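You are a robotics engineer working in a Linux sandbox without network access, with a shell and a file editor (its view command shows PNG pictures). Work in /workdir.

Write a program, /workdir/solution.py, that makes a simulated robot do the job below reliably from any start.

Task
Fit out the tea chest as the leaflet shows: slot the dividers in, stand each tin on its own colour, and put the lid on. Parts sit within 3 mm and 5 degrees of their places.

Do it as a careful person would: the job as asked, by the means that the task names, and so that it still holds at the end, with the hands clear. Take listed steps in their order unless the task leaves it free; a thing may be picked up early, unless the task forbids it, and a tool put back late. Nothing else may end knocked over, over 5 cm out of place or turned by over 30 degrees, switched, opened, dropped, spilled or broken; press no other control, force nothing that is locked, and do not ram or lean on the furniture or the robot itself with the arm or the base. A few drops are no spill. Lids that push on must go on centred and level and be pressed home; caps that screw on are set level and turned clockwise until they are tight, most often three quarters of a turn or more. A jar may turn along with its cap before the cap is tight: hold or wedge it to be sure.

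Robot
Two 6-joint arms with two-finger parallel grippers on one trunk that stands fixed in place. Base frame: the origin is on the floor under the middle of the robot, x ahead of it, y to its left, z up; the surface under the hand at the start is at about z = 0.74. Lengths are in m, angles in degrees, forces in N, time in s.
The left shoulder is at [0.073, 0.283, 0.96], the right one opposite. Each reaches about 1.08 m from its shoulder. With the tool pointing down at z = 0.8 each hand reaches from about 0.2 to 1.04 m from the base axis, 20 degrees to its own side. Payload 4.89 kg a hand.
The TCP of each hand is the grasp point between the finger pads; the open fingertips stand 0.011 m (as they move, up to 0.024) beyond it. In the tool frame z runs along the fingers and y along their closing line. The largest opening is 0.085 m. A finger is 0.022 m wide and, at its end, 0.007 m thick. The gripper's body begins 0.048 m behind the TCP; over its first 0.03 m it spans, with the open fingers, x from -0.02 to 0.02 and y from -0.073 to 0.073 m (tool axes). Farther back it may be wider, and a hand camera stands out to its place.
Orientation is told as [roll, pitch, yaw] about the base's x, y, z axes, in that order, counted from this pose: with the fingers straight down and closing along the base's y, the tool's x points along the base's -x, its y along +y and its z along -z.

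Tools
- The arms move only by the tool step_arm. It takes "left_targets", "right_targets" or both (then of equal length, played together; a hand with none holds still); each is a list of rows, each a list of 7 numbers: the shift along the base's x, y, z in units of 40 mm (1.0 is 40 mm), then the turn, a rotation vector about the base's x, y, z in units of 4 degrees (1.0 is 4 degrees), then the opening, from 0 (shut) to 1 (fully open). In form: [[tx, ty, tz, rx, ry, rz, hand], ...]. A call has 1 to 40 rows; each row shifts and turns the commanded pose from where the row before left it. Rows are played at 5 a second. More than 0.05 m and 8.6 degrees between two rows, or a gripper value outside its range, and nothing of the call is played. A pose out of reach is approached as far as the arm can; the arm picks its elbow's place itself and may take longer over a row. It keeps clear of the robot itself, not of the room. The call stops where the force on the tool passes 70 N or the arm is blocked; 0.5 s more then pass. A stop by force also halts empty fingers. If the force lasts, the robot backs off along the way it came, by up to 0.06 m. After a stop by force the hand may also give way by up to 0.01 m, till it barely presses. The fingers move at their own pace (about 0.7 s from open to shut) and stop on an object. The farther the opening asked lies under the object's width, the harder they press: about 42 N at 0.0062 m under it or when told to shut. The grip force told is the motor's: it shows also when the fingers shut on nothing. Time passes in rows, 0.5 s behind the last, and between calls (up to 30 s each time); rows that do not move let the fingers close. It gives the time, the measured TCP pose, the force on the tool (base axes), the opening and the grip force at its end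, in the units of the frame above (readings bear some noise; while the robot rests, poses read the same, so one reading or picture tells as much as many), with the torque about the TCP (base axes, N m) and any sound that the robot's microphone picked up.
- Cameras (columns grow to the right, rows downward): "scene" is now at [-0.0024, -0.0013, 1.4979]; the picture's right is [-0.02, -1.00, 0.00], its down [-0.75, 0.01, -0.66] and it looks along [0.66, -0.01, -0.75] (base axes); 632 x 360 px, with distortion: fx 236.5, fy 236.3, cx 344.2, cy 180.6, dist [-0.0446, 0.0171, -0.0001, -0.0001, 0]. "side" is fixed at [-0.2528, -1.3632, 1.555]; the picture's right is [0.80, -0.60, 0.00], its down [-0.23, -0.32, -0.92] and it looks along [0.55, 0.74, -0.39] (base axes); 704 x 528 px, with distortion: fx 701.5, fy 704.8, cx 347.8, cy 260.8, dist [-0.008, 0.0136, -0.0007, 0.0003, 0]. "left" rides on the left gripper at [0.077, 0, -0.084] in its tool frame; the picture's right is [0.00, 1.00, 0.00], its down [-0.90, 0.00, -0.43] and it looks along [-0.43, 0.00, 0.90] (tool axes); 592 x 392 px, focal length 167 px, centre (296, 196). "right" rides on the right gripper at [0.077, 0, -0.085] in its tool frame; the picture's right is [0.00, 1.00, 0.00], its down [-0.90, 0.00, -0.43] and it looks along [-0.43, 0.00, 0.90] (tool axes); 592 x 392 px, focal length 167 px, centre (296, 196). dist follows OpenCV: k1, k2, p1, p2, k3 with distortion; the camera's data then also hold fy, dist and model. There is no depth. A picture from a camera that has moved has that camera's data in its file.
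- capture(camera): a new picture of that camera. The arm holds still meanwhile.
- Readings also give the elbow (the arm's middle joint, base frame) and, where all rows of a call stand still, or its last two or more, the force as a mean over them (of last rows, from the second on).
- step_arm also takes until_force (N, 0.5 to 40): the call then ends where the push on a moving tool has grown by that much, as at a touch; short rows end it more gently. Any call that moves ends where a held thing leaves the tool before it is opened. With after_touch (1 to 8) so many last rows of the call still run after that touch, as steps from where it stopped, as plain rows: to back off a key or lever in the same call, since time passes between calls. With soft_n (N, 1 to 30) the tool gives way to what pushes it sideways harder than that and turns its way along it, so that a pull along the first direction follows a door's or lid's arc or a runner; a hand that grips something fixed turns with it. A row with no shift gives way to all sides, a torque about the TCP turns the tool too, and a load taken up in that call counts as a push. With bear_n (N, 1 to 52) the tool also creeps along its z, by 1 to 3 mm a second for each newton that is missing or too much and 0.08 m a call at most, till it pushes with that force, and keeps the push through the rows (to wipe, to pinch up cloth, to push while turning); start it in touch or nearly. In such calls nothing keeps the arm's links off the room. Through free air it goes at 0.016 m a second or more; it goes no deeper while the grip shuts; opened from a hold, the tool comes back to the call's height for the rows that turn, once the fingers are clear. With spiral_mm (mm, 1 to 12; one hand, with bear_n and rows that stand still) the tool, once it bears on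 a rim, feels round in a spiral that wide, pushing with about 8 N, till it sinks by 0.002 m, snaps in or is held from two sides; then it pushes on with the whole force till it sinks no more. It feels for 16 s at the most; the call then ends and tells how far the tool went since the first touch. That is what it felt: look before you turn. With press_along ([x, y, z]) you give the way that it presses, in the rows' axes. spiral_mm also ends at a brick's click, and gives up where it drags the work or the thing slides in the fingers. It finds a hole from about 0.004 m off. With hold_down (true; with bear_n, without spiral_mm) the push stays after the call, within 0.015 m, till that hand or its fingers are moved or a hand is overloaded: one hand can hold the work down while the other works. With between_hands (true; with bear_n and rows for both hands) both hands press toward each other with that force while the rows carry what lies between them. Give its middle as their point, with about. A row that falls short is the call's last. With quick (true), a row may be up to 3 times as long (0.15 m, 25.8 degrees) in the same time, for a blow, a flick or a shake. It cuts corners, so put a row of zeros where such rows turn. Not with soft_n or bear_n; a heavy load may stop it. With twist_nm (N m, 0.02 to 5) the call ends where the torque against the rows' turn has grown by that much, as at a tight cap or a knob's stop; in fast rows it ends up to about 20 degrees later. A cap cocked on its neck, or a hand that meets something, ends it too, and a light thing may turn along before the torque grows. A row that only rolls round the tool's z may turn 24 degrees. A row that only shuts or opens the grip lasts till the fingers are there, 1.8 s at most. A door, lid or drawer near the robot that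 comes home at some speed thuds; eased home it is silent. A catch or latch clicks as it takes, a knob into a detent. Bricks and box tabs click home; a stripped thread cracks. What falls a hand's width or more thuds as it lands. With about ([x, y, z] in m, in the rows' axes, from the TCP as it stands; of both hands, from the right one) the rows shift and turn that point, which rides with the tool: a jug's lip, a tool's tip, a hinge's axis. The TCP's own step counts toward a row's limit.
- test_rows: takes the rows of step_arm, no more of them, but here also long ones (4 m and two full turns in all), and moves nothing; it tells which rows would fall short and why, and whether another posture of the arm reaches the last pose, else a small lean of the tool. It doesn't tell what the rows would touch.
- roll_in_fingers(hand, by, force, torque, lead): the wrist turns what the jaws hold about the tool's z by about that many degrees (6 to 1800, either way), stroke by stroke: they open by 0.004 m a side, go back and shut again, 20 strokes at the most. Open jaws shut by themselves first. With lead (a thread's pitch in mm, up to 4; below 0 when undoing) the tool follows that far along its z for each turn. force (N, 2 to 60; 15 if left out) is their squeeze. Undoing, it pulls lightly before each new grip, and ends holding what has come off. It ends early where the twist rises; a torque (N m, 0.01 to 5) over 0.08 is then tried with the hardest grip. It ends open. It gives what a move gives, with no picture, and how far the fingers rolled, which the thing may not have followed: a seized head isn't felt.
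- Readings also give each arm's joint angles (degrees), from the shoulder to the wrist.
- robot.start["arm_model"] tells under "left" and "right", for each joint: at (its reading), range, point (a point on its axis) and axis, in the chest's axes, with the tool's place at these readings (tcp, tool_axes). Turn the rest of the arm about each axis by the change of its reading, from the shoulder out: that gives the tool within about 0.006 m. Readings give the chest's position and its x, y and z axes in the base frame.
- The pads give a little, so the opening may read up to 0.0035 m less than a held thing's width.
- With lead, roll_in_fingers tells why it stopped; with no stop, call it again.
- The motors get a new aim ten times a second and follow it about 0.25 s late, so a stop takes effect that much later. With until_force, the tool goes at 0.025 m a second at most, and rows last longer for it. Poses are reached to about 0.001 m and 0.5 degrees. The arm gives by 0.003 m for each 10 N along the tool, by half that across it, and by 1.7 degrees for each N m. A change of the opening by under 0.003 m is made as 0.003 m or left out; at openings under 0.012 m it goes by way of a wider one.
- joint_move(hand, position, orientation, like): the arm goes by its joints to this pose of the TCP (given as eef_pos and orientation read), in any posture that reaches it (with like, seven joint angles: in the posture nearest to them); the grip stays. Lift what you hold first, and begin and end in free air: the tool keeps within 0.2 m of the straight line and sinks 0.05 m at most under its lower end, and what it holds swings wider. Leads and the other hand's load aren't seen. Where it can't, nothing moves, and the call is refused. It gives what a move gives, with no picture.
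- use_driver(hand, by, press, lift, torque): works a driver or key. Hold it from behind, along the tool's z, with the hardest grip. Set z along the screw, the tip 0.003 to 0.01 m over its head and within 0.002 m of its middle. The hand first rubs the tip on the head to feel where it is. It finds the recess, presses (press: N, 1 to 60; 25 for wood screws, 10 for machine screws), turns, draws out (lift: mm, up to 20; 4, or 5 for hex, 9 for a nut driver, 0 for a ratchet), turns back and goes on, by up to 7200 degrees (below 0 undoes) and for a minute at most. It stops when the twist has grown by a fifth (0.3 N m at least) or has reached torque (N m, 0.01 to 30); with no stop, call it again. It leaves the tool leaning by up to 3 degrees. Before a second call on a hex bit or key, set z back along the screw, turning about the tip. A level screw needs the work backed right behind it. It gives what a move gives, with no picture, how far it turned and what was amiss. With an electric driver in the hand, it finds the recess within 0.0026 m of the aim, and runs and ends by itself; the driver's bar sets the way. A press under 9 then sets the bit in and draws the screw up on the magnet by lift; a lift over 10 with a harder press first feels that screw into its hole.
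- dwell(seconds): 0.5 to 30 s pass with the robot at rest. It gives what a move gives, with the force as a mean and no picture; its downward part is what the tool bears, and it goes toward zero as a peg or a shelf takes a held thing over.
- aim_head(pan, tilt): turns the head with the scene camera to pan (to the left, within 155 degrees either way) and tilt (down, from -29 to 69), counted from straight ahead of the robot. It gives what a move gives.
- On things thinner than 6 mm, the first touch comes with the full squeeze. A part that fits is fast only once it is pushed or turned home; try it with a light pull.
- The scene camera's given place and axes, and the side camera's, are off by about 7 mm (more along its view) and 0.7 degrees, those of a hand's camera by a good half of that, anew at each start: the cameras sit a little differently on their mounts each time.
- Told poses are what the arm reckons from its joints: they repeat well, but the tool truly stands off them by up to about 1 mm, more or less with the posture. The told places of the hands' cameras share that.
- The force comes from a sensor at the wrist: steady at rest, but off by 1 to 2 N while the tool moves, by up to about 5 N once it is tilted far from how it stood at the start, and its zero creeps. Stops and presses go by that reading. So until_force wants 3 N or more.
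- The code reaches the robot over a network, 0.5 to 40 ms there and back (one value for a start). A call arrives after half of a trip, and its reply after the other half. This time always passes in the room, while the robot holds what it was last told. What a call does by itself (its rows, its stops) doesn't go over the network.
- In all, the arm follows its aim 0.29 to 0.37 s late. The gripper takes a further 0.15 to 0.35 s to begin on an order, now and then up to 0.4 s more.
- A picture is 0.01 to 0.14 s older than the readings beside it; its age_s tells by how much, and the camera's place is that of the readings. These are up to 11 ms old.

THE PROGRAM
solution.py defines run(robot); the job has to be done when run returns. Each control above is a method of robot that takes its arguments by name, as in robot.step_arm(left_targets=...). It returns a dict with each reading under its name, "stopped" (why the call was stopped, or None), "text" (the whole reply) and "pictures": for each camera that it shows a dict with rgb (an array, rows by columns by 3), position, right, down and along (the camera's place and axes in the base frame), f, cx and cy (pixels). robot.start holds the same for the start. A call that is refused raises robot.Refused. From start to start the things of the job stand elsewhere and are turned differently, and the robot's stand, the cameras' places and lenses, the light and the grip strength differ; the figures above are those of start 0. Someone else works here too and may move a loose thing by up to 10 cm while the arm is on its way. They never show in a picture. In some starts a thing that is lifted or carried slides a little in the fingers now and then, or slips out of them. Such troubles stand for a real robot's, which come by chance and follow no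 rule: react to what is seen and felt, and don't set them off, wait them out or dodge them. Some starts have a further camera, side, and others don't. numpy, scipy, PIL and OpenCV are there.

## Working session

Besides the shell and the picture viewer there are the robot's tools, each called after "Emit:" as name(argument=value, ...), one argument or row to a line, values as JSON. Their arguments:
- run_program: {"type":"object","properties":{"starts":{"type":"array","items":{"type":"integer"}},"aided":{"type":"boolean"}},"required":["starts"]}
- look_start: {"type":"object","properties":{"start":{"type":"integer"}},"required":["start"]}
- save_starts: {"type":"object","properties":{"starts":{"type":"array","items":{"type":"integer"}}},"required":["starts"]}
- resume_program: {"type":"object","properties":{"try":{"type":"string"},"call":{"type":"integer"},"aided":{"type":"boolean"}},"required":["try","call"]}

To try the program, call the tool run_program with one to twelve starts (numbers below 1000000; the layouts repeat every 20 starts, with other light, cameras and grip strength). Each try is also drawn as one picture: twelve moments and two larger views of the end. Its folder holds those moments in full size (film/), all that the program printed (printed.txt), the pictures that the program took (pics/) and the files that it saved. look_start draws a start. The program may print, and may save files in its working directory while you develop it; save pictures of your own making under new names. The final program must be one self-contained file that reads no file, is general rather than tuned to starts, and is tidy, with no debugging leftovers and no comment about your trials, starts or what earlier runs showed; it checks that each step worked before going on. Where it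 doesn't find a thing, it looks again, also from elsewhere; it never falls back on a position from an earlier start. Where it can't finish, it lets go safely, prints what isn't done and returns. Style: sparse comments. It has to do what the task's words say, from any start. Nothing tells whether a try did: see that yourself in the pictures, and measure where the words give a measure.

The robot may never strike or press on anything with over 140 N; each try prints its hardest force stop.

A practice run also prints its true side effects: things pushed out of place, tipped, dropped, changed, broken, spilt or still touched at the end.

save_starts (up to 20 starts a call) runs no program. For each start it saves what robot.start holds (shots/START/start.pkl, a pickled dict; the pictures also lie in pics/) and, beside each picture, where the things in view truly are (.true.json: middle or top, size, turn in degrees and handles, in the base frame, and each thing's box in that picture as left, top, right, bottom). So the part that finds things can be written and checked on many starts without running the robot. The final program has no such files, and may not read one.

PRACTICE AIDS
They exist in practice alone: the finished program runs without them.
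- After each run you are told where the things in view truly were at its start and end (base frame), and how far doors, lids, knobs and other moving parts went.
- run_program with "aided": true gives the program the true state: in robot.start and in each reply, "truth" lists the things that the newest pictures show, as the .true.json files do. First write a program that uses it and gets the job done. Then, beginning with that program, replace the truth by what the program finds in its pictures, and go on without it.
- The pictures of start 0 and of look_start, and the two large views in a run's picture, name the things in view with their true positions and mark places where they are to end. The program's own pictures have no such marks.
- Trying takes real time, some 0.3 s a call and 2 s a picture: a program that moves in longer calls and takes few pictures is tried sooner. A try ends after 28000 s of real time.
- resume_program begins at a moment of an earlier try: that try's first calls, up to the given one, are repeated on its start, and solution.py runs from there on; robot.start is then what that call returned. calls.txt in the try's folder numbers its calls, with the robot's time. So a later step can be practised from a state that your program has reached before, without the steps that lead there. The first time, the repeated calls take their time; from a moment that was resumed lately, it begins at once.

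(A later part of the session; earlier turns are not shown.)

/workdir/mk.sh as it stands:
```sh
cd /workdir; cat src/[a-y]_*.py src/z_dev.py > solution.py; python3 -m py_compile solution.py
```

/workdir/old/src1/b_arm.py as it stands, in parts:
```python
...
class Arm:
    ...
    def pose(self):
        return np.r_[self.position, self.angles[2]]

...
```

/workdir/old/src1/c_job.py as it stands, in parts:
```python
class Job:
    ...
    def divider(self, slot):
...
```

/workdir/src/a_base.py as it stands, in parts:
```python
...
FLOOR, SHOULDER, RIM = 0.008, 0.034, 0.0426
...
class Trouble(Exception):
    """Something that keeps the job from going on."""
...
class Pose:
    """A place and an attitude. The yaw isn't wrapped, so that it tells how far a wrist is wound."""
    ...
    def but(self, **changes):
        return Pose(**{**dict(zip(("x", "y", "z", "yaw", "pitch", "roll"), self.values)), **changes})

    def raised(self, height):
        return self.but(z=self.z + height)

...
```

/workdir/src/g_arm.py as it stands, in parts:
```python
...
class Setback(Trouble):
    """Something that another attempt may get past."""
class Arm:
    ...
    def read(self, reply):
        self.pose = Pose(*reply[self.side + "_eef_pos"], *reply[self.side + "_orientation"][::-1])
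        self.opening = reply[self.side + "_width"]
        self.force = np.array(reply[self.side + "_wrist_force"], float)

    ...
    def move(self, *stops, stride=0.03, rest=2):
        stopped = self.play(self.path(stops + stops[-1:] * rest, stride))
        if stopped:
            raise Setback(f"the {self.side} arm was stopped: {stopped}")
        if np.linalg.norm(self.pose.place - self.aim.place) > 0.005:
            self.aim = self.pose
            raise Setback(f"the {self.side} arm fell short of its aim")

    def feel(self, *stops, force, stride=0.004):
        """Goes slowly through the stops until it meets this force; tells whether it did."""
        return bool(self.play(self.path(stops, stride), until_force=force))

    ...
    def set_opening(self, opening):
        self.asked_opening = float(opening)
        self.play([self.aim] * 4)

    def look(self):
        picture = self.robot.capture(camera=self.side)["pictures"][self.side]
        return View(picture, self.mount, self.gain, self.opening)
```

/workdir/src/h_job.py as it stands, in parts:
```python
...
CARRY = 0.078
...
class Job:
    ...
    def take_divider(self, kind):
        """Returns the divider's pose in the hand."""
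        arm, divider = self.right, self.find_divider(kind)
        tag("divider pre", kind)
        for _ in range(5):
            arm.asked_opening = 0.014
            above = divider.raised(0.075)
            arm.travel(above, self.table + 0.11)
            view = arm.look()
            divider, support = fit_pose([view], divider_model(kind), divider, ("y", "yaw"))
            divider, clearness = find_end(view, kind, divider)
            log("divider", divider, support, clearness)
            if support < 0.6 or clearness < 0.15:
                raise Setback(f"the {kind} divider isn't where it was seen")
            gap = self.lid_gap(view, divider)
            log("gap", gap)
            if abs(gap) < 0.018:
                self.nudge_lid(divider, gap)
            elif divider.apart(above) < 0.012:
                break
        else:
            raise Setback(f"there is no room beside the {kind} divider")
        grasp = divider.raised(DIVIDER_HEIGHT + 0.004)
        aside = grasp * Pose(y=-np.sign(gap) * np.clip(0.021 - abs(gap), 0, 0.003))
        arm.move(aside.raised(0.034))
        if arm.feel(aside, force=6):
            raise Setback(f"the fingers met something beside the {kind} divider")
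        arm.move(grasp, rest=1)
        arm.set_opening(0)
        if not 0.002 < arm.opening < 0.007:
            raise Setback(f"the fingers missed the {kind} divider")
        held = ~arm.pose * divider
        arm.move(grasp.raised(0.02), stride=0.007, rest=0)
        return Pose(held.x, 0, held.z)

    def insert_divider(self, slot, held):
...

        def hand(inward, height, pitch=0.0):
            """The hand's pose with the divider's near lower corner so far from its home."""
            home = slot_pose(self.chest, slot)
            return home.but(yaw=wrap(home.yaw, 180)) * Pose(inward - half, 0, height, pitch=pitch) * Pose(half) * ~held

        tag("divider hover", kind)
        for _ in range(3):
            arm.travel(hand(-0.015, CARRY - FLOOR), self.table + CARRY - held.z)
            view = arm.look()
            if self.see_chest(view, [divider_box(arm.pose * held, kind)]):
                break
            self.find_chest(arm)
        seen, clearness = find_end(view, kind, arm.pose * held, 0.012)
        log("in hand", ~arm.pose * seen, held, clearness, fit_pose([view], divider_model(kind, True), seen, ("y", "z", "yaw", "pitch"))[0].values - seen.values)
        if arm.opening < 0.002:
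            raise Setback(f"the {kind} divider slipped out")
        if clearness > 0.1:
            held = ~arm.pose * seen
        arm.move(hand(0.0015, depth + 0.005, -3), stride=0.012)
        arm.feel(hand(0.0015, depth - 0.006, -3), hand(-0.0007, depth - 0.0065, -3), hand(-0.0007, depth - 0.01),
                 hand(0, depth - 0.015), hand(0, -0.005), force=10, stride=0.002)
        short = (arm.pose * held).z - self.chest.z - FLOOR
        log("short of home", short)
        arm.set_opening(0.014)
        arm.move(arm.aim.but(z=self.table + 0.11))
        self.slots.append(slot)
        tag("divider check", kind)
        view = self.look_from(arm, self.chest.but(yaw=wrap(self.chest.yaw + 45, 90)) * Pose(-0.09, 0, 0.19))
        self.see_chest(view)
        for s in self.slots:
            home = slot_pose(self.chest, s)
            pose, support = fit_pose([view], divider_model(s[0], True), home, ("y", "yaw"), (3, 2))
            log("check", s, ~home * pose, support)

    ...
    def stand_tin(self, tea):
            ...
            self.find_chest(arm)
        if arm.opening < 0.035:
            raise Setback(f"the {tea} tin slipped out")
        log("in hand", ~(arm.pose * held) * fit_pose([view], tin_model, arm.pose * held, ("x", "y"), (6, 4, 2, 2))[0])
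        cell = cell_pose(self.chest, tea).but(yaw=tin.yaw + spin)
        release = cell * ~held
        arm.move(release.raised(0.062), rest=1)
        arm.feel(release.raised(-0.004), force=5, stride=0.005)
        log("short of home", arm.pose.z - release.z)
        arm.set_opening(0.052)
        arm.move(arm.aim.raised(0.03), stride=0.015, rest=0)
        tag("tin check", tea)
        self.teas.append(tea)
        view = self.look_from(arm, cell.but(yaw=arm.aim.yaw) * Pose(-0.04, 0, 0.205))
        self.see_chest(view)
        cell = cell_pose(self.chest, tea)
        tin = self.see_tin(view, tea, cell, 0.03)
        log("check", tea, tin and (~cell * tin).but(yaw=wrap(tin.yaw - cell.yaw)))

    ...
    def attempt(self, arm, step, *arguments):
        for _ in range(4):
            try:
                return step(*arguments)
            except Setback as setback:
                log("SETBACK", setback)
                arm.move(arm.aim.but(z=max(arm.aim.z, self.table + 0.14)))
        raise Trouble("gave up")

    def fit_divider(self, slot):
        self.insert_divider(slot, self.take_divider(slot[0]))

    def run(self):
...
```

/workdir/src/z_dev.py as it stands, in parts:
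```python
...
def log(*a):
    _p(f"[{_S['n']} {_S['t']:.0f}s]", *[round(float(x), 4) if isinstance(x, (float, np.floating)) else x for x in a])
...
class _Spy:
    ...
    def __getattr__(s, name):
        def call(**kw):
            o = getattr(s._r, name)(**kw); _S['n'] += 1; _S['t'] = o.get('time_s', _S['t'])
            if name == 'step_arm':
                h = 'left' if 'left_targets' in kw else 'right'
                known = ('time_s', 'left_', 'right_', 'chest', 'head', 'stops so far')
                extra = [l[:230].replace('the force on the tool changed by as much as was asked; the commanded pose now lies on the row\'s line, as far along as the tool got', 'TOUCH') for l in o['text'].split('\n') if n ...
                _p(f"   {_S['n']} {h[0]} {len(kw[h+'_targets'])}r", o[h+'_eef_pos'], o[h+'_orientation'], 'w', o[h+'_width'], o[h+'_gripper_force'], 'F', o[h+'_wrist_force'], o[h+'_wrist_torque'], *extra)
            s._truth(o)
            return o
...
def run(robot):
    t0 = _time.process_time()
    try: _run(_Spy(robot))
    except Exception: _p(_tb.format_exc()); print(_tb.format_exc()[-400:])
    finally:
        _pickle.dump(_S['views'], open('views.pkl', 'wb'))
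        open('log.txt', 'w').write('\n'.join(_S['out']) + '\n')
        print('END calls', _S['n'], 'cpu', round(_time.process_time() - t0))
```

```bash
cd /workdir && python3 - <<'E'
p='src/h_job.py'; s=open(p).read()
s=s.replace("""            arm.asked_opening = 0.014
            above = divider.raised(0.075)""","""            arm.asked_opening = 0.014
            above = divider.raised(0.075)""")
s=s.replace("support < 0.6 or clearness < 0.15","support < 0.6 or clearness < 0.06")
s=s.replace("""        aside = grasp * Pose(y=-np.sign(gap) * np.clip(0.021 - abs(gap), 0, 0.003))
        arm.move(aside.raised(0.034))
""","""        aside = grasp
        if abs(gap) < 0.025:
            arm.set_opening(0.01)
            aside = grasp * Pose(y=-np.sign(gap) * 0.001)
        arm.move(aside.raised(0.034))
""")
s=s.replace("""        if arm.feel(aside, force=6):
            raise Setback(f"the fingers met something beside the {kind} divider")
        arm.move(grasp, rest=1)
""","""        if arm.feel(aside.raised(0.012), grasp, force=8):
            raise Setback(f"the fingers met something beside the {kind} divider")
""")
s=s.replace("hand(-0.015, CARRY - FLOOR)","hand(-0.018, CARRY - FLOOR)")
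s=s.replace("if clearness > 0.1:","if clearness > 0.06:")
s=s.replace("""        log("short of home", short)
""","""        log("short of home", short)
        if short > 0.003:
            arm.look()
            raise Trouble("divider not home")
""")
s=s.replace("""        log("short of home", arm.pose.z - release.z)
""","""        log("short of home", arm.pose.z - release.z)
        if arm.pose.z - release.z > 0.005:
            arm.look()
            raise Trouble("tin not home")
""")
s=s.replace("""                log("SETBACK", setback)
""","""                log("SETBACK", setback)
                if "slipped" in str(setback):
                    arm.move(arm.aim.but(z=max(arm.aim.z, self.table + 0.2)))
                    arm.look()
                    self.robot.capture(camera="scene")
                    raise Trouble("slip")
""")
open(p,'w').write(s)
p='src/z_dev.py'; s=open(p).read()
s=s.replace("known = ('time_s', 'left_', 'right_', 'chest', 'head', 'stops so far')","known = ('time_s', 'left_', 'right_', 'chest', 'head', 'stops so far', 'left joints allow', 'right joints allow')")
s=s.replace("print(_tb.format_exc()[-400:])","print(_tb.format_exc().strip().split('\\n')[-1][:150])")
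open(p,'w').write(s)
E
sh mk.sh
```

```text
(no output)
```

Emit:
run_program(
  starts=[5,0,1,2,3,4],
  aided=true,
)

```text
start 5: the program ran to its end; ended at 191 s after 99 calls; force stops 0; side effects: chest short0 is still touched; picture: runs/010_start5/film.png
truly, at the start (base frame, m): tea chest middle [0.621, 0.028, 0.761], turned -77.0 degrees; long divider middle [0.69, -0.177, 0.76], turned -6.0 degrees; short divider middle [0.685, -0.233, 0.76], turned -6.0 degrees; long divider middle [0.688, -0.205, 0.76], turned -6.0 degrees; short divider middle [0.682, -0.261, 0.76], turned -6.0 degrees; rooibos tin middle [0.509, 0.238, 0.768], turned -103.0 degrees; ginger tin middle [0.579, 0.387, 0.772], turned -115.0 degrees; camomile tin middle [0.735, 0.309, 0.772], turned -64.0 degrees; mint tin middle [0.623, 0.23, 0.772], turned -119.0 degrees; sencha tin middle [0.734, 0.231, 0.772], turned -115.0 degrees; assam tin middle [0.657, 0.387, 0.772], turned -64.0 degrees; berry tin middle [0.579, 0.309, 0.772], turned -98.0 degrees; rose tin middle [0.735, 0.387, 0.772], turned -81.0 degrees; oolong tin middle [0.657, 0.309, 0.772], turned -115.0 degrees; glazed lid middle [0.67, -0.381, 0.776], turned -96.0 degrees; black tray middle [0.676, -0.321, 0.747], turned -96.0 degrees
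truly, at the end (base frame, m): tea chest middle [0.62, 0.03, 0.761], turned -77.0 degrees; long divider middle [0.591, 0.024, 0.764], turned -77.0 degrees; short divider middle [0.61, 0.061, 0.795], turned 12.0 degrees; long divider middle [0.648, 0.037, 0.764], turned -77.0 degrees; short divider middle [0.626, 0.0, 0.764], turned 13.0 degrees; rooibos tin middle [0.509, 0.238, 0.768], turned -103.0 degrees; ginger tin middle [0.579, 0.387, 0.772], turned -115.0 degrees; camomile tin middle [0.735, 0.309, 0.772], turned -64.0 degrees; mint tin middle [0.623, 0.23, 0.772], turned -119.0 degrees; sencha tin middle [0.734, 0.231, 0.772], turned -115.0 degrees; assam tin middle [0.657, 0.387, 0.772], turned -64.0 degrees; berry tin middle [0.579, 0.309, 0.772], turned -98.0 degrees; rose tin middle [0.735, 0.387, 0.772], turned -81.0 degrees; oolong tin middle [0.657, 0.309, 0.772], turned -115.0 degrees; glazed lid middle [0.67, -0.383, 0.776], turned -96.0 degrees; cream tray middle [0.657, 0.309, 0.747], turned -90.0 degrees
<run_path>.Trouble: divider not home
END calls 99 cpu 24

start 0: the program ran to its end; ended at 438 s after 247 calls; force stops 0; side effects: none; picture: runs/010_start0/film.png
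truly, at the start (base frame, m): tea chest middle [0.613, -0.015, 0.761], turned -172.0 degrees; long divider middle [0.672, -0.173, 0.76], turned 0.0 degrees; short divider middle [0.673, -0.229, 0.76], turned 0.0 degrees; long divider middle [0.673, -0.201, 0.76], turned 0.0 degrees; short divider middle [0.673, -0.257, 0.76], turned 0.0 degrees; rooibos tin middle [0.675, 0.246, 0.772], turned -106.0 degrees; ginger tin middle [0.587, 0.337, 0.772], turned -108.0 degrees; camomile tin middle [0.751, 0.278, 0.772], turned -57.0 degrees; mint tin middle [0.606, 0.182, 0.772], turned -74.0 degrees; sencha tin middle [0.761, 0.201, 0.772], turned -108.0 degrees; assam tin middle [0.664, 0.346, 0.772], turned -57.0 degrees; berry tin middle [0.508, 0.182, 0.768], turned -42.0 degrees; rose tin middle [0.742, 0.356, 0.772], turned -74.0 degrees; oolong tin middle [0.575, 0.258, 0.772], turned -16.0 degrees; glazed lid middle [0.674, -0.378, 0.776], turned -90.0 degrees; cream tray middle [0.674, 0.269, 0.747], turned -83.0 degrees
truly, at the end (base frame, m): tea chest middle [0.613, -0.015, 0.761], turned -172.0 degrees; long divider middle [0.609, 0.014, 0.764], turned 8.0 degrees; short divider middle [0.582, -0.02, 0.764], turned -82.0 degrees; long divider middle [0.617, -0.044, 0.764], turned 8.0 degrees; short divider middle [0.644, -0.011, 0.764], turned -82.0 degrees; rooibos tin middle [0.683, -0.063, 0.776], turned -172.0 degrees; ginger tin middle [0.623, -0.072, 0.776], turned -172.0 degrees; camomile tin middle [0.561, -0.083, 0.776], turned -172.0 degrees; mint tin middle [0.673, -0.006, 0.776], turned -172.0 degrees; sencha tin middle [0.612, -0.014, 0.776], turned -172.0 degrees; assam tin middle [0.552, -0.024, 0.776], turned -171.0 degrees; berry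 tin middle [0.508, 0.182, 0.768], turned -42.0 degrees; rose tin middle [0.604, 0.046, 0.776], turned -172.0 degrees; oolong tin middle [0.541, 0.035, 0.776], turned -174.0 degrees; glazed lid middle [0.674, -0.381, 0.776], turned -90.0 degrees; black tray middle [0.673, -0.318, 0.747], turned -90.0 degrees
<run_path>.Trouble: gave up
END calls 247 cpu 38

start 1: the program ran to its end; ended at 113 s after 54 calls; force stops 0; side effects: chest long0 is still touched; picture: runs/010_start1/film.png
truly, at the start (base frame, m): tea chest middle [0.65, 0.083, 0.761], turned -90.0 degrees; long divider middle [0.693, -0.101, 0.76], turned -11.0 degrees; short divider middle [0.683, -0.156, 0.76], turned -11.0 degrees; long divider middle [0.688, -0.128, 0.76], turned -11.0 degrees; short divider middle [0.678, -0.183, 0.76], turned -11.0 degrees; rooibos tin middle [0.627, 0.276, 0.772], turned -104.0 degrees; ginger tin middle [0.565, 0.439, 0.772], turned -121.0 degrees; camomile tin middle [0.712, 0.346, 0.772], turned -70.0 degrees; mint tin middle [0.549, 0.284, 0.772], turned -87.0 degrees; sencha tin middle [0.705, 0.269, 0.772], turned -121.0 degrees; assam tin middle [0.642, 0.432, 0.772], turned -70.0 degrees; berry tin middle [0.557, 0.362, 0.772], turned -104.0 degrees; rose tin middle [0.72, 0.424, 0.772], turned -87.0 degrees; oolong tin middle [0.635, 0.354, 0.772], turned -121.0 degrees; glazed lid middle [0.655, -0.302, 0.776], turned -101.0 degrees; cream tray middle [0.635, 0.354, 0.747], turned -96.0 degrees
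truly, at the end (base frame, m): tea chest middle [0.65, 0.083, 0.761], turned -90.0 degrees; long divider middle [0.622, 0.081, 0.781], turned -90.0 degrees; short divider middle [0.683, -0.156, 0.76], turned -10.0 degrees; long divider middle [0.679, 0.083, 0.764], turned -90.0 degrees; short divider middle [0.677, -0.184, 0.76], turned -10.0 degrees; rooibos tin middle [0.627, 0.276, 0.772], turned -104.0 degrees; ginger tin middle [0.565, 0.439, 0.772], turned -121.0 degrees; camomile tin middle [0.712, 0.346, 0.772], turned -70.0 degrees; mint tin middle [0.549, 0.284, 0.772], turned -87.0 degrees; sencha tin middle [0.705, 0.269, 0.772], turned -121.0 degrees; assam tin middle [0.642, 0.432, 0.772], turned -70.0 degrees; berry tin middle [0.557, 0.362, 0.772], turned -104.0 degrees; rose tin middle [0.72, 0.424, 0.772], turned -87.0 degrees; oolong tin middle [0.635, 0.354, 0.772], turned -121.0 degrees; glazed lid middle [0.655, -0.303, 0.776], turned -100.0 degrees; cream tray middle [0.635, 0.354, 0.747], turned -96.0 degrees
<run_path>.Trouble: divider not home
END calls 54 cpu 17

start 2: the program ran to its end; ended at 110 s after 54 calls; force stops 0; side effects: chest long0 is still touched; picture: runs/010_start2/film.png
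truly, at the start (base frame, m): tea chest middle [0.643, 0.003, 0.761], turned 172.0 degrees; long divider middle [0.679, -0.172, 0.76], turned -4.0 degrees; short divider middle [0.675, -0.228, 0.76], turned -4.0 degrees; long divider middle [0.677, -0.2, 0.76], turned -4.0 degrees; short divider middle [0.673, -0.256, 0.76], turned -4.0 degrees; rooibos tin middle [0.696, 0.206, 0.772], turned -106.0 degrees; ginger tin middle [0.641, 0.372, 0.772], turned -123.0 degrees; camomile tin middle [0.784, 0.272, 0.772], turned -72.0 degrees; mint tin middle [0.619, 0.217, 0.772], turned -89.0 degrees; sencha tin middle [0.794, 0.186, 0.772], turned -88.0 degrees; assam tin middle [0.718, 0.36, 0.772], turned -72.0 degrees; berry tin middle [0.55, 0.264, 0.768], turned 169.0 degrees; rose tin middle [0.796, 0.349, 0.772], turned -89.0 degrees; oolong tin middle [0.682, 0.281, 0.772], turned 157.0 degrees; glazed lid middle [0.665, -0.377, 0.776], turned -94.0 degrees; black tray middle [0.669, -0.317, 0.747], turned -94.0 degrees
truly, at the end (base frame, m): tea chest middle [0.643, 0.003, 0.761], turned 172.0 degrees; long divider middle [0.639, 0.032, 0.782], turned -8.0 degrees; short divider middle [0.675, -0.228, 0.76], turned -4.0 degrees; long divider middle [0.639, -0.026, 0.764], turned -8.0 degrees; short divider middle [0.673, -0.256, 0.76], turned -4.0 degrees; rooibos tin middle [0.696, 0.206, 0.772], turned -106.0 degrees; ginger tin middle [0.641, 0.372, 0.772], turned -123.0 degrees; camomile tin middle [0.784, 0.272, 0.772], turned -72.0 degrees; mint tin middle [0.619, 0.217, 0.772], turned -89.0 degrees; sencha tin middle [0.794, 0.186, 0.772], turned -88.0 degrees; assam tin middle [0.718, 0.36, 0.772], turned -72.0 degrees; berry tin middle [0.55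, 0.264, 0.768], turned 169.0 degrees; rose tin middle [0.796, 0.349, 0.772], turned -89.0 degrees; oolong tin middle [0.682, 0.281, 0.772], turned 157.0 degrees; glazed lid middle [0.665, -0.377, 0.776], turned -94.0 degrees; cream tray middle [0.707, 0.283, 0.747], turned -98.0 degrees
<run_path>.Trouble: divider not home
END calls 54 cpu 17

start 3: the program ran to its end; ended at 481 s after 262 calls; force stops 0; side effects: none; picture: runs/010_start3/film.png
truly, at the start (base frame, m): tea chest middle [0.633, -0.01, 0.761], turned -91.0 degrees; long divider middle [0.624, -0.173, 0.76], turned -5.0 degrees; short divider middle [0.619, -0.229, 0.76], turned -5.0 degrees; long divider middle [0.621, -0.201, 0.76], turned -5.0 degrees; short divider middle [0.616, -0.257, 0.76], turned -5.0 degrees; rooibos tin middle [0.659, 0.177, 0.772], turned -96.0 degrees; ginger tin middle [0.576, 0.331, 0.772], turned -113.0 degrees; camomile tin middle [0.735, 0.257, 0.772], turned -62.0 degrees; mint tin middle [0.565, 0.24, 0.772], turned 108.0 degrees; sencha tin middle [0.727, 0.164, 0.772], turned 17.0 degrees; assam tin middle [0.654, 0.333, 0.772], turned -62.0 degrees; berry tin middle [0.509, 0.143, 0.768], turned 55.0 degrees; rose tin middle [0.732, 0.335, 0.772], turned -79.0 degrees; oolong tin middle [0.657, 0.255, 0.772], turned -113.0 degrees; glazed lid middle [0.606, -0.377, 0.776], turned -95.0 degrees; black tray middle [0.611, -0.318, 0.747], turned -95.0 degrees
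truly, at the end (base frame, m): tea chest middle [0.632, -0.01, 0.761], turned -91.0 degrees; long divider middle [0.603, -0.009, 0.764], turned 89.0 degrees; short divider middle [0.631, -0.041, 0.764], turned -1.0 degrees; long divider middle [0.661, -0.011, 0.764], turned 89.0 degrees; short divider middle [0.632, 0.021, 0.764], turned -1.0 degrees; rooibos tin middle [0.692, 0.048, 0.776], turned -92.0 degrees; ginger tin middle [0.691, -0.014, 0.776], turned -92.0 degrees; camomile tin middle [0.69, -0.076, 0.776], turned -91.0 degrees; mint tin middle [0.633, 0.05, 0.776], turned -91.0 degrees; sencha tin middle [0.633, -0.014, 0.776], turned -91.0 degrees; assam tin middle [0.632, -0.075, 0.776], turned -91.0 degrees; berry tin middle [0.579, 0.049, 0.776], turned -91.0 degrees; rose tin middle [0.577, -0.011, 0.776], turned -91.0 degrees; oolong tin middle [0.574, -0.072, 0.776], turned -92.0 degrees; glazed lid middle [0.631, -0.011, 0.806], turned -91.0 degrees; black tray middle [0.611, -0.318, 0.747], turned -95.0 degrees
END calls 262 cpu 39

start 4: the program ran to its end; ended at 113 s after 54 calls; force stops 0; side effects: chest long0 is still touched; picture: runs/010_start4/film.png
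truly, at the start (base frame, m): tea chest middle [0.541, -0.001, 0.761], turned 87.0 degrees; long divider middle [0.538, -0.176, 0.76], turned 8.0 degrees; short divider middle [0.546, -0.231, 0.76], turned 8.0 degrees; long divider middle [0.542, -0.204, 0.76], turned 8.0 degrees; short divider middle [0.549, -0.259, 0.76], turned 8.0 degrees; rooibos tin middle [0.662, 0.176, 0.772], turned -116.0 degrees; ginger tin middle [0.597, 0.347, 0.772], turned -118.0 degrees; camomile tin middle [0.766, 0.267, 0.772], turned -94.0 degrees; mint tin middle [0.59, 0.192, 0.772], turned -84.0 degrees; sencha tin middle [0.746, 0.184, 0.772], turned -118.0 degrees; assam tin middle [0.675, 0.344, 0.772], turned -67.0 degrees; berry tin middle [0.508, 0.253, 0.768], turned 1.0 degrees; rose tin middle [0.753, 0.34, 0.772], turned -84.0 degrees; oolong tin middle [0.671, 0.266, 0.772], turned -118.0 degrees; glazed lid middle [0.566, -0.379, 0.776], turned -82.0 degrees; cream tray middle [0.671, 0.266, 0.747], turned -93.0 degrees
truly, at the end (base frame, m): tea chest middle [0.541, -0.001, 0.761], turned 87.0 degrees; long divider middle [0.569, 0.002, 0.782], turned 88.0 degrees; short divider middle [0.546, -0.231, 0.76], turned 8.0 degrees; long divider middle [0.512, 0.0, 0.764], turned 87.0 degrees; short divider middle [0.549, -0.259, 0.76], turned 8.0 degrees; rooibos tin middle [0.662, 0.176, 0.772], turned -116.0 degrees; ginger tin middle [0.597, 0.347, 0.772], turned -118.0 degrees; camomile tin middle [0.766, 0.267, 0.772], turned -94.0 degrees; mint tin middle [0.59, 0.192, 0.772], turned -84.0 degrees; sencha tin middle [0.746, 0.184, 0.772], turned -118.0 degrees; assam tin middle [0.675, 0.344, 0.772], turned -67.0 degrees; berry tin middle [0.508, 0.253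, 0.768], turned 1.0 degrees; rose tin middle [0.753, 0.34, 0.772], turned -84.0 degrees; oolong tin middle [0.671, 0.266, 0.772], turned -118.0 degrees; glazed lid middle [0.566, -0.379, 0.776], turned -82.0 degrees; cream tray middle [0.671, 0.266, 0.747], turned -93.0 degrees
<run_path>.Trouble: divider not home
END calls 54 cpu 17
```

```bash
cd /workdir; for s in 1 2 4; do echo == $s; awk '/search divider/{c++} c>=1' runs/010_start$s/log.txt | grep -v '^  File\|^    [a-z_]\|Traceback' | cut -c1-190 | tail -32; done; echo == 5; tail -32 runs/010_start5/log.txt | head -20 | cut -c1-190
```

```text
== 1
   39 r 5r [0.6787, 0.0824, 0.8509] [-0.1, 0.0, -89.8] w 0.0141 0.1 F [0.6, -0.1, -0.2] [-0.01, 0.09, 0.01]
   40 r 8r [0.6407, 0.0903, 0.8469] [0.0, 0.0, -44.6] w 0.0141 0.1 F [0.6, -0.1, -0.1] [0.01, 0.08, 0.03]
[41 86s] chest <650.4 82.8 740.4 | -89.7 0.0 0.0> 0.9603
[41 86s] check ('long', 0, 0.029, 0) <0.0 -0.8 0.0 | -0.0 0.0 0.0> 0.7692
   42 r 13r [0.6068, -0.1689, 0.9363] [-0.1, -0.1, -0.1] w 0.0847 0.1 F [0.3, 0.4, -0.1] [-0.07, 0.05, 0.0]
[43 89s] lid <656.3 -301.6 744.4 | -100.3 0.0 0.0> 0.7467 0.8646
[43 89s] search divider <689.5 -99.7 744.4 | -10.5 0.0 0.0> 0.7912
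   44 r 9r [0.689, -0.1007, 0.8196] [0.0, 0.1, -9.9] w 0.0141 0.0 F [0.3, -0.3, -0.1] [0.02, 0.04, 0.02]
[45 96s] divider <692.8 -100.6 744.4 | -10.2 0.0 0.0> 0.9615 0.1788
[45 96s] lid beside <656.1 -302.3 744.4 | -100.2 0.0 0.0> 0.9592
[45 96s] gap -0.1
   46 r 3r [0.6922, -0.1015, 0.8144] [0.0, 0.1, -9.9] w 0.0141 0.0 F [0.2, 0.1, 0.3] [-0.04, 0.03, 0.02]
   47 r 10r [0.692, -0.1017, 0.7806] [0.0, 0.1, -9.9] w 0.0141 0.0 F [0.1, -0.1, 0.5] [0.01, 0.0, 0.02]
   48 r 3r [0.6921, -0.1016, 0.7806] [0.1, 0.1, -10.5] w 0.0041 20.3 F [0.5, 1.0, 0.2] [0.01, 0.02, 0.02]
   49 r 3r [0.693, -0.1016, 0.8008] [0.0, 0.1, -10.4] w 0.0041 20.8 F [0.2, -0.1, -0.1] [-0.02, 0.03, 0.01]
      TRUTH long divider ([0.694, -0.102, 0.781], -10.0, 0)
   50 r 15r [0.6213, 0.0997, 0.8545] [0.0, 0.1, -89.6] w 0.0041 20.7 F [0.1, -0.2, 0.0] [0.02, 0.0, 0.01]
      TRUTH long divider ([0.621, 0.099, 0.835], -90.0, 0)
[51 106s] chest <650.2 82.9 740.4 | -89.7 0.0 0.0> 0.9412
[51 106s] in hand <0.2 0.0 -36.2 | 0.0 0.0 -0.0> <0.5 0.0 -36.2 | 0.0 0.0 0.0> 0.2105 [-0.      0.0002 -0.0079  0.4901  6.6991 -0.0012]
   52 r 5r [0.6213, 0.0821, 0.8294] [0.1, -3.2, -89.6] w 0.0041 20.7 F [0.1, 0.5, 0.3] [-0.08, 0.01, 0.02]
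      TRUTH long divider ([0.621, 0.08, 0.809], -90.0, 3)
   53 r 29r [0.6216, 0.0819, 0.8] [0.3, -0.3, -89.7] w 0.0041 21.1 F [0.3, 0.1, 1.1] [0.07, 0.01, 0.01] stopped in row 23 (right hand): TOUCH
      TRUTH long divider ([0.622, 0.081, 0.781], -90.0, 11)
[53 113s] short of home 0.0154
         ~~~~^^^^^^^^^^^^^
    Job(robot).run()
    ~~~~~~~~~~~~~~^^
    ~~~~~~~~~~~~^^^^^^^^^^^^^^^^^^^^^^^^^^^^^^^^^^^^
    ~~~~~~~~~~~~~~~~~~~^^^^^^^^^^^^^^^^^^^^^^^^^^^^^^^^^^
<run_path>.Trouble: divider not home

== 2
   39 r 5r [0.6386, -0.0258, 0.8503] [0.1, -0.2, -7.6] w 0.014 0.1 F [-0.3, 0.1, -0.5] [0.0, -0.06, -0.02]
   40 r 8r [0.6319, -0.0051, 0.8457] [0.1, -0.1, 37.5] w 0.014 0.0 F [0.2, -0.5, -0.1] [0.07, 0.01, -0.01]
[41 85s] chest <643.5 3.0 740.3 | 172.5 0.0 0.0> 0.9756
[41 85s] check ('long', 0, 0.029, 0) <0.0 0.4 0.0 | -0.0 0.0 0.0> 1.0
   42 r 12r [0.6063, -0.247, 0.9359] [-0.1, -0.1, 0.0] w 0.0851 0.1 F [0.1, 0.4, -0.2] [-0.07, 0.01, -0.01]
[43 88s] lid <665.2 -377.1 744.3 | -93.9 0.0 0.0> 0.7449 0.8095
[43 88s] search divider <671.5 -172.0 744.3 | -4.5 0.0 0.0> 0.8067
   44 r 9r [0.6711, -0.1722, 0.818] [0.0, -0.1, -3.8] w 0.014 0.1 F [0.0, 0.1, 0.6] [0.0, -0.02, 0.0]
[45 94s] divider <679.1 -172.4 744.3 | -3.9 0.0 0.0> 0.9683 0.1236
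[45 94s] lid beside <664.8 -377.6 744.3 | -94.0 0.0 0.0> 0.8727
[45 94s] gap -0.1007
   46 r 3r [0.6785, -0.1723, 0.8129] [0.0, -0.1, -3.8] w 0.014 0.0 F [-0.3, 0.2, -0.1] [-0.03, -0.04, 0.01]
   47 r 10r [0.679, -0.1721, 0.7793] [0.0, -0.1, -3.8] w 0.014 0.0 F [-0.1, 0.3, 0.5] [-0.04, -0.01, 0.02]
   48 r 3r [0.679, -0.1722, 0.7793] [0.0, -0.1, -3.8] w 0.0038 18.9 F [-0.1, 0.1, 0.4] [-0.01, 0.01, 0.01]
   49 r 3r [0.6783, -0.1723, 0.7994] [0.0, -0.1, -3.8] w 0.0038 18.3 F [-0.4, 0.0, -0.3] [0.0, -0.06, 0.0]
      TRUTH long divider ([0.679, -0.172, 0.763], -4.0, 1)
   50 r 12r [0.6288, 0.0337, 0.8524] [0.2, 0.1, -7.6] w 0.0038 17.8 F [-0.3, -0.4, -0.2] [0.07, -0.08, -0.01]
      TRUTH long divider ([0.629, 0.034, 0.816], -8.0, 1)
[51 105s] chest <643.4 2.7 740.3 | 172.5 0.0 0.0> 0.9358
[51 105s] in hand <4.4 0.0 -35.0 | 0.0 0.0 -0.0> <0.1 0.0 -35.0 | 0.0 0.0 0.0> 0.2793 [-0.0007  0.0009 -0.0489  0.0905 29.8764  0.3449]
   52 r 5r [0.6415, 0.0319, 0.8273] [0.0, -2.8, -7.6] w 0.0038 17.9 F [-0.7, 0.0, 2.1] [0.03, 0.1, 0.0]
      TRUTH long divider ([0.642, 0.032, 0.791], -8.0, 5)
   53 r 29r [0.6408, 0.0321, 0.8168] [0.1, -1.5, -7.5] w 0.0038 18.8 F [1.1, -0.4, 1.6] [0.06, -0.04, -0.02] stopped in row 13 (right hand): TOUCH
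      TRUTH long divider ([0.639, 0.032, 0.782], -8.0, 11)
[53 110s] short of home 0.0336
         ~~~~^^^^^^^^^^^^^
    Job(robot).run()
    ~~~~~~~~~~~~~~^^
    ~~~~~~~~~~~~^^^^^^^^^^^^^^^^^^^^^^^^^^^^^^^^^^^^
    ~~~~~~~~~~~~~~~~~~~^^^^^^^^^^^^^^^^^^^^^^^^^^^^^^^^^^
<run_path>.Trouble: divider not home

== 4
   39 r 5r [0.5107, -0.0006, 0.8496] [0.1, 0.1, 87.2] w 0.014 0.0 F [0.8, 0.1, -0.9] [-0.02, 0.11, -0.02]
   40 r 8r [0.5302, -0.0104, 0.8455] [0.2, 0.2, 42.5] w 0.014 0.0 F [0.2, 0.2, 0.2] [-0.04, 0.02, -0.01]
[41 87s] chest <540.7 -1.2 739.9 | 87.4 0.0 0.0> 0.992
[41 87s] check ('long', 0, 0.029, 0) <0.0 0.3 0.0 | -0.2 0.0 0.0> 0.9643
   42 r 12r [0.6052, -0.2523, 0.9351] [-0.1, 0.0, 0.0] w 0.0853 0.0 F [0.4, 0.2, -0.7] [-0.03, 0.07, -0.03]
[43 90s] lid <565.9 -378.5 743.9 | -82.0 0.0 0.0> 0.8691 0.8792
[43 90s] search divider <538.0 -176.2 743.9 | 7.5 0.0 0.0> 0.7778
   44 r 9r [0.5362, -0.1768, 0.8181] [0.1, 0.1, 7.8] w 0.014 0.0 F [-0.1, -0.4, -0.2] [0.05, -0.01, 0.01]
[45 95s] divider <537.5 -175.5 743.9 | 7.9 0.0 0.0> 0.863 0.1168
[45 95s] lid beside <565.7 -379.0 743.9 | -82.0 0.0 0.0> 0.8889
[45 95s] gap -0.1005
   46 r 3r [0.5367, -0.1768, 0.8132] [0.1, 0.1, 7.8] w 0.014 0.0 F [0.5, 0.3, 0.2] [-0.06, 0.08, 0.0]
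   47 r 10r [0.5364, -0.1764, 0.7788] [0.1, 0.1, 7.8] w 0.014 0.1 F [0.5, 0.1, -0.2] [-0.01, 0.07, -0.01]
   48 r 3r [0.5364, -0.1764, 0.7788] [0.1, 0.1, 7.8] w 0.0039 39.3 F [0.2, 0.6, -0.3] [-0.03, 0.02, 0.01]
   49 r 3r [0.5365, -0.1766, 0.7993] [0.1, 0.1, 7.8] w 0.0039 39.1 F [0.6, -0.4, -1.2] [0.04, 0.08, -0.02]
      TRUTH long divider ([0.538, -0.177, 0.781], 8.0, 0)
   50 r 15r [0.5667, -0.0221, 0.8515] [0.2, -0.1, 87.3] w 0.0039 39.5 F [0.2, -0.2, -0.7] [0.02, 0.03, -0.01]
      TRUTH long divider ([0.567, -0.021, 0.833], 87.0, 0)
[51 106s] chest <540.5 -1.4 739.9 | 87.3 0.0 0.0> 0.9375
[51 106s] in hand <-3.8 0.0 -34.9 | 0.0 0.0 0.0> <1.3 0.0 -34.9 | 0.0 0.0 0.0> 0.2209 [ 0.0004 -0.0017 -0.0216 -0.2537 16.4694 -0.0341]
   52 r 5r [0.5676, 0.0002, 0.8268] [0.0, -3.1, 87.2] w 0.0039 38.9 F [0.5, -0.7, -0.7] [0.09, 0.06, 0.01]
      TRUTH long divider ([0.568, 0.003, 0.808], 87.0, 3)
   53 r 29r [0.5686, 0.0008, 0.799] [0.0, -0.6, 87.6] w 0.0039 39.2 F [0.7, -0.3, 1.0] [0.01, 0.09, 0.02] stopped in row 21 (right hand): TOUCH
      TRUTH long divider ([0.569, 0.002, 0.782], 88.0, 11)
[53 113s] short of home 0.0162
         ~~~~^^^^^^^^^^^^^
    Job(robot).run()
    ~~~~~~~~~~~~~~^^
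    ~~~~~~~~~~~~^^^^^^^^^^^^^^^^^^^^^^^^^^^^^^^^^^^^
    ~~~~~~~~~~~~~~~~~~~^^^^^^^^^^^^^^^^^^^^^^^^^^^^^^^^^^
<run_path>.Trouble: divider not home

== 5
   92 r 10r [0.6839, -0.2309, 0.779] [-0.2, -0.2, -5.9] w 0.014 0.0 F [0.1, 0.3, 0.6] [-0.05, 0.01, 0.01]
   93 r 3r [0.6839, -0.2313, 0.779] [-0.2, -0.2, -5.8] w 0.004 23.4 F [0.1, -1.6, 0.3] [-0.07, 0.03, 0.06]
   94 r 3r [0.6837, -0.2306, 0.7988] [-0.1, -0.2, -5.9] w 0.004 24.1 F [0.0, 0.3, -0.7] [-0.05, 0.0, -0.02]
      TRUTH short divider ([0.685, -0.231, 0.78], -6.0, 0)
   95 r 15r [0.5924, 0.0579, 0.8519] [0.3, -0.2, 12.6] w 0.004 23.4 F [0.4, -0.1, -0.1] [0.02, 0.05, -0.01]
      TRUTH short divider ([0.594, 0.058, 0.833], 13.0, 0)
[96 186s] chest <619.4 29.3 739.9 | -77.3 0.0 0.0> 0.9226
[96 186s] in hand <1.4 -0.0 -35.1 | 0.0 0.0 0.0> <1.3 0.0 -35.1 | 0.0 0.0 0.0> 0.1714 [ 0.0006 -0.0008  0.0088 -0.6876 -5.8554 -0.0301]
   97 r 5r [0.609, 0.0614, 0.8262] [0.1, -3.3, 12.6] w 0.004 23.8 F [0.2, 0.5, 0.5] [-0.08, 0.03, 0.0]
      TRUTH short divider ([0.611, 0.062, 0.807], 13.0, 3)
   98 r 29r [0.6083, 0.0606, 0.813] [-0.2, -1.2, 12.3] w 0.004 23.4 F [0.6, -0.6, 0.1] [-0.1, 0.01, -0.04] stopped in row 13 (right hand): TOUCH
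      TRUTH short divider ([0.61, 0.061, 0.795], 12.0, 3)
[98 191s] short of home 0.03
Traceback (most recent call last):
  File "solution.py", line 1129, in run
    try: _run(_Spy(robot))
         ~~~~^^^^^^^^^^^^^
  File "solution.py", line 1076, in run
    Job(robot).run()
    ~~~~~~~~~~~~~~^^
```

```bash
cd /workdir && grep -n -B14 -A6 "short of home" runs/010_start5/log.txt | sed -n 44,66p | cut -c1-170; cat > crop.py <<'E'
import sys,cv2,numpy as np
# crop.py out gain S x0 x1 y0 y1 files  (in the rotated picture)
out=sys.argv[1]; g=float(sys.argv[2]); S=float(sys.argv[3]); x0,x1,y0,y1=map(int,sys.argv[4:8])
ims=[]
for f in sys.argv[8:]:
    im=cv2.imread(f)[::-1,::-1][y0:y1,x0:x1]
    im=cv2.resize(np.clip(im*g,0,255).astype(np.uint8),None,fx=S,fy=S,interpolation=cv2.INTER_CUBIC)
    cv2.putText(im,f[5:-4],(5,15),0,.5,(0,255,255),1); ims.append(im)
cv2.imwrite(out,np.hstack(ims))
E
python3 crop.py v/a.png 1.7 2.6 200 392 100 392 runs/010_start5/w096_r.png runs/010_start5/w099_r.png runs/010_start4/w051_r.png runs/010_start2/w051_r.png
```

```text
--
99-   76 r 10r [0.6811, -0.2591, 0.7786] [0.0, 0.1, -5.7] w 0.01 0.0 F [0.1, 0.2, 0.0] [-0.02, 0.02, 0.01]
100-   77 r 3r [0.681, -0.2594, 0.7785] [0.0, 0.1, -5.7] w 0.004 23.8 F [0.1, -1.1, 0.1] [-0.07, 0.04, 0.03]
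101-   78 r 3r [0.6806, -0.2592, 0.7986] [0.0, 0.1, -5.7] w 0.004 23.4 F [0.6, 0.2, -0.7] [-0.04, 0.09, -0.01]
102-      TRUTH short divider ([0.682, -0.26, 0.78], -6.0, 0)
103-   79 r 13r [0.6066, -0.0047, 0.8512] [0.2, -0.1, 12.6] w 0.004 23.7 F [0.2, 0.1, 0.0] [-0.01, 0.02, 0.0]
104-      TRUTH short divider ([0.608, -0.004, 0.833], 13.0, 0)
105-[80 153s] chest <620.8 29.0 739.9 | -77.1 0.0 0.0> 0.9394
106-[80 153s] in hand <1.9 0.0 -34.6 | 0.0 0.0 -0.0> <1.5 0.0 -34.6 | 0.0 0.0 0.0> 0.2403 [  0.0016  -0.0007   0.0227  -1.0998 -18.0549  -0.0751]
107-   81 r 5r [0.6236, -0.0006, 0.8259] [0.1, -3.0, 12.9] w 0.004 23.6 F [-0.1, 0.0, 0.2] [-0.01, 0.0, 0.0]
108-      TRUTH short divider ([0.626, 0.0, 0.807], 13.0, 3)
109-   82 r 29r [0.6248, -0.0006, 0.7823] [0.0, -0.2, 12.9] w 0.004 23.8 F [0.4, 0.0, 1.5] [-0.04, 0.0, 0.0] stopped in row 29 (right hand): TOUCH
110-      TRUTH tea chest ([0.62, 0.03, 0.761], -77.0, 0)
111-      TRUTH long divider ([0.648, 0.037, 0.764], -77.0, 0)
112-      TRUTH short divider ([0.626, 0.0, 0.764], 13.0, 0)
113:[82 162s] short of home -0.0002
114-   83 r 3r [0.6248, -0.0006, 0.7824] [0.0, -0.2, 12.9] w 0.014 0.1 F [0.4, 0.3, 0.6] [-0.04, 0.05, 0.01]
115-   84 r 5r [0.6242, -0.0005, 0.8498] [0.0, -0.2, 12.9] w 0.014 0.1 F [0.4, 0.4, 0.0] [-0.06, 0.07, -0.01]
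116-   85 r 8r [0.6078, 0.0373, 0.8454] [-0.1, -0.3, -32.2] w 0.014 0.1 F [0.3, 0.0, 0.2] [-0.01, 0.05, -0.01]
117-[86 167s] chest <619.7 29.2 739.9 | -77.4 0.0 0.0> 0.9054
118-[86 167s] check ('long', 0, 0.029, 0) <0.0 -0.6 0.0 | -0.2 0.0 0.0> 0.9286
119-[86 167s] check ('long', 0, -0.029, 0) <0.0 -0.4 0.0 | 0.0 0.0 0.0> 0.8519
--
```

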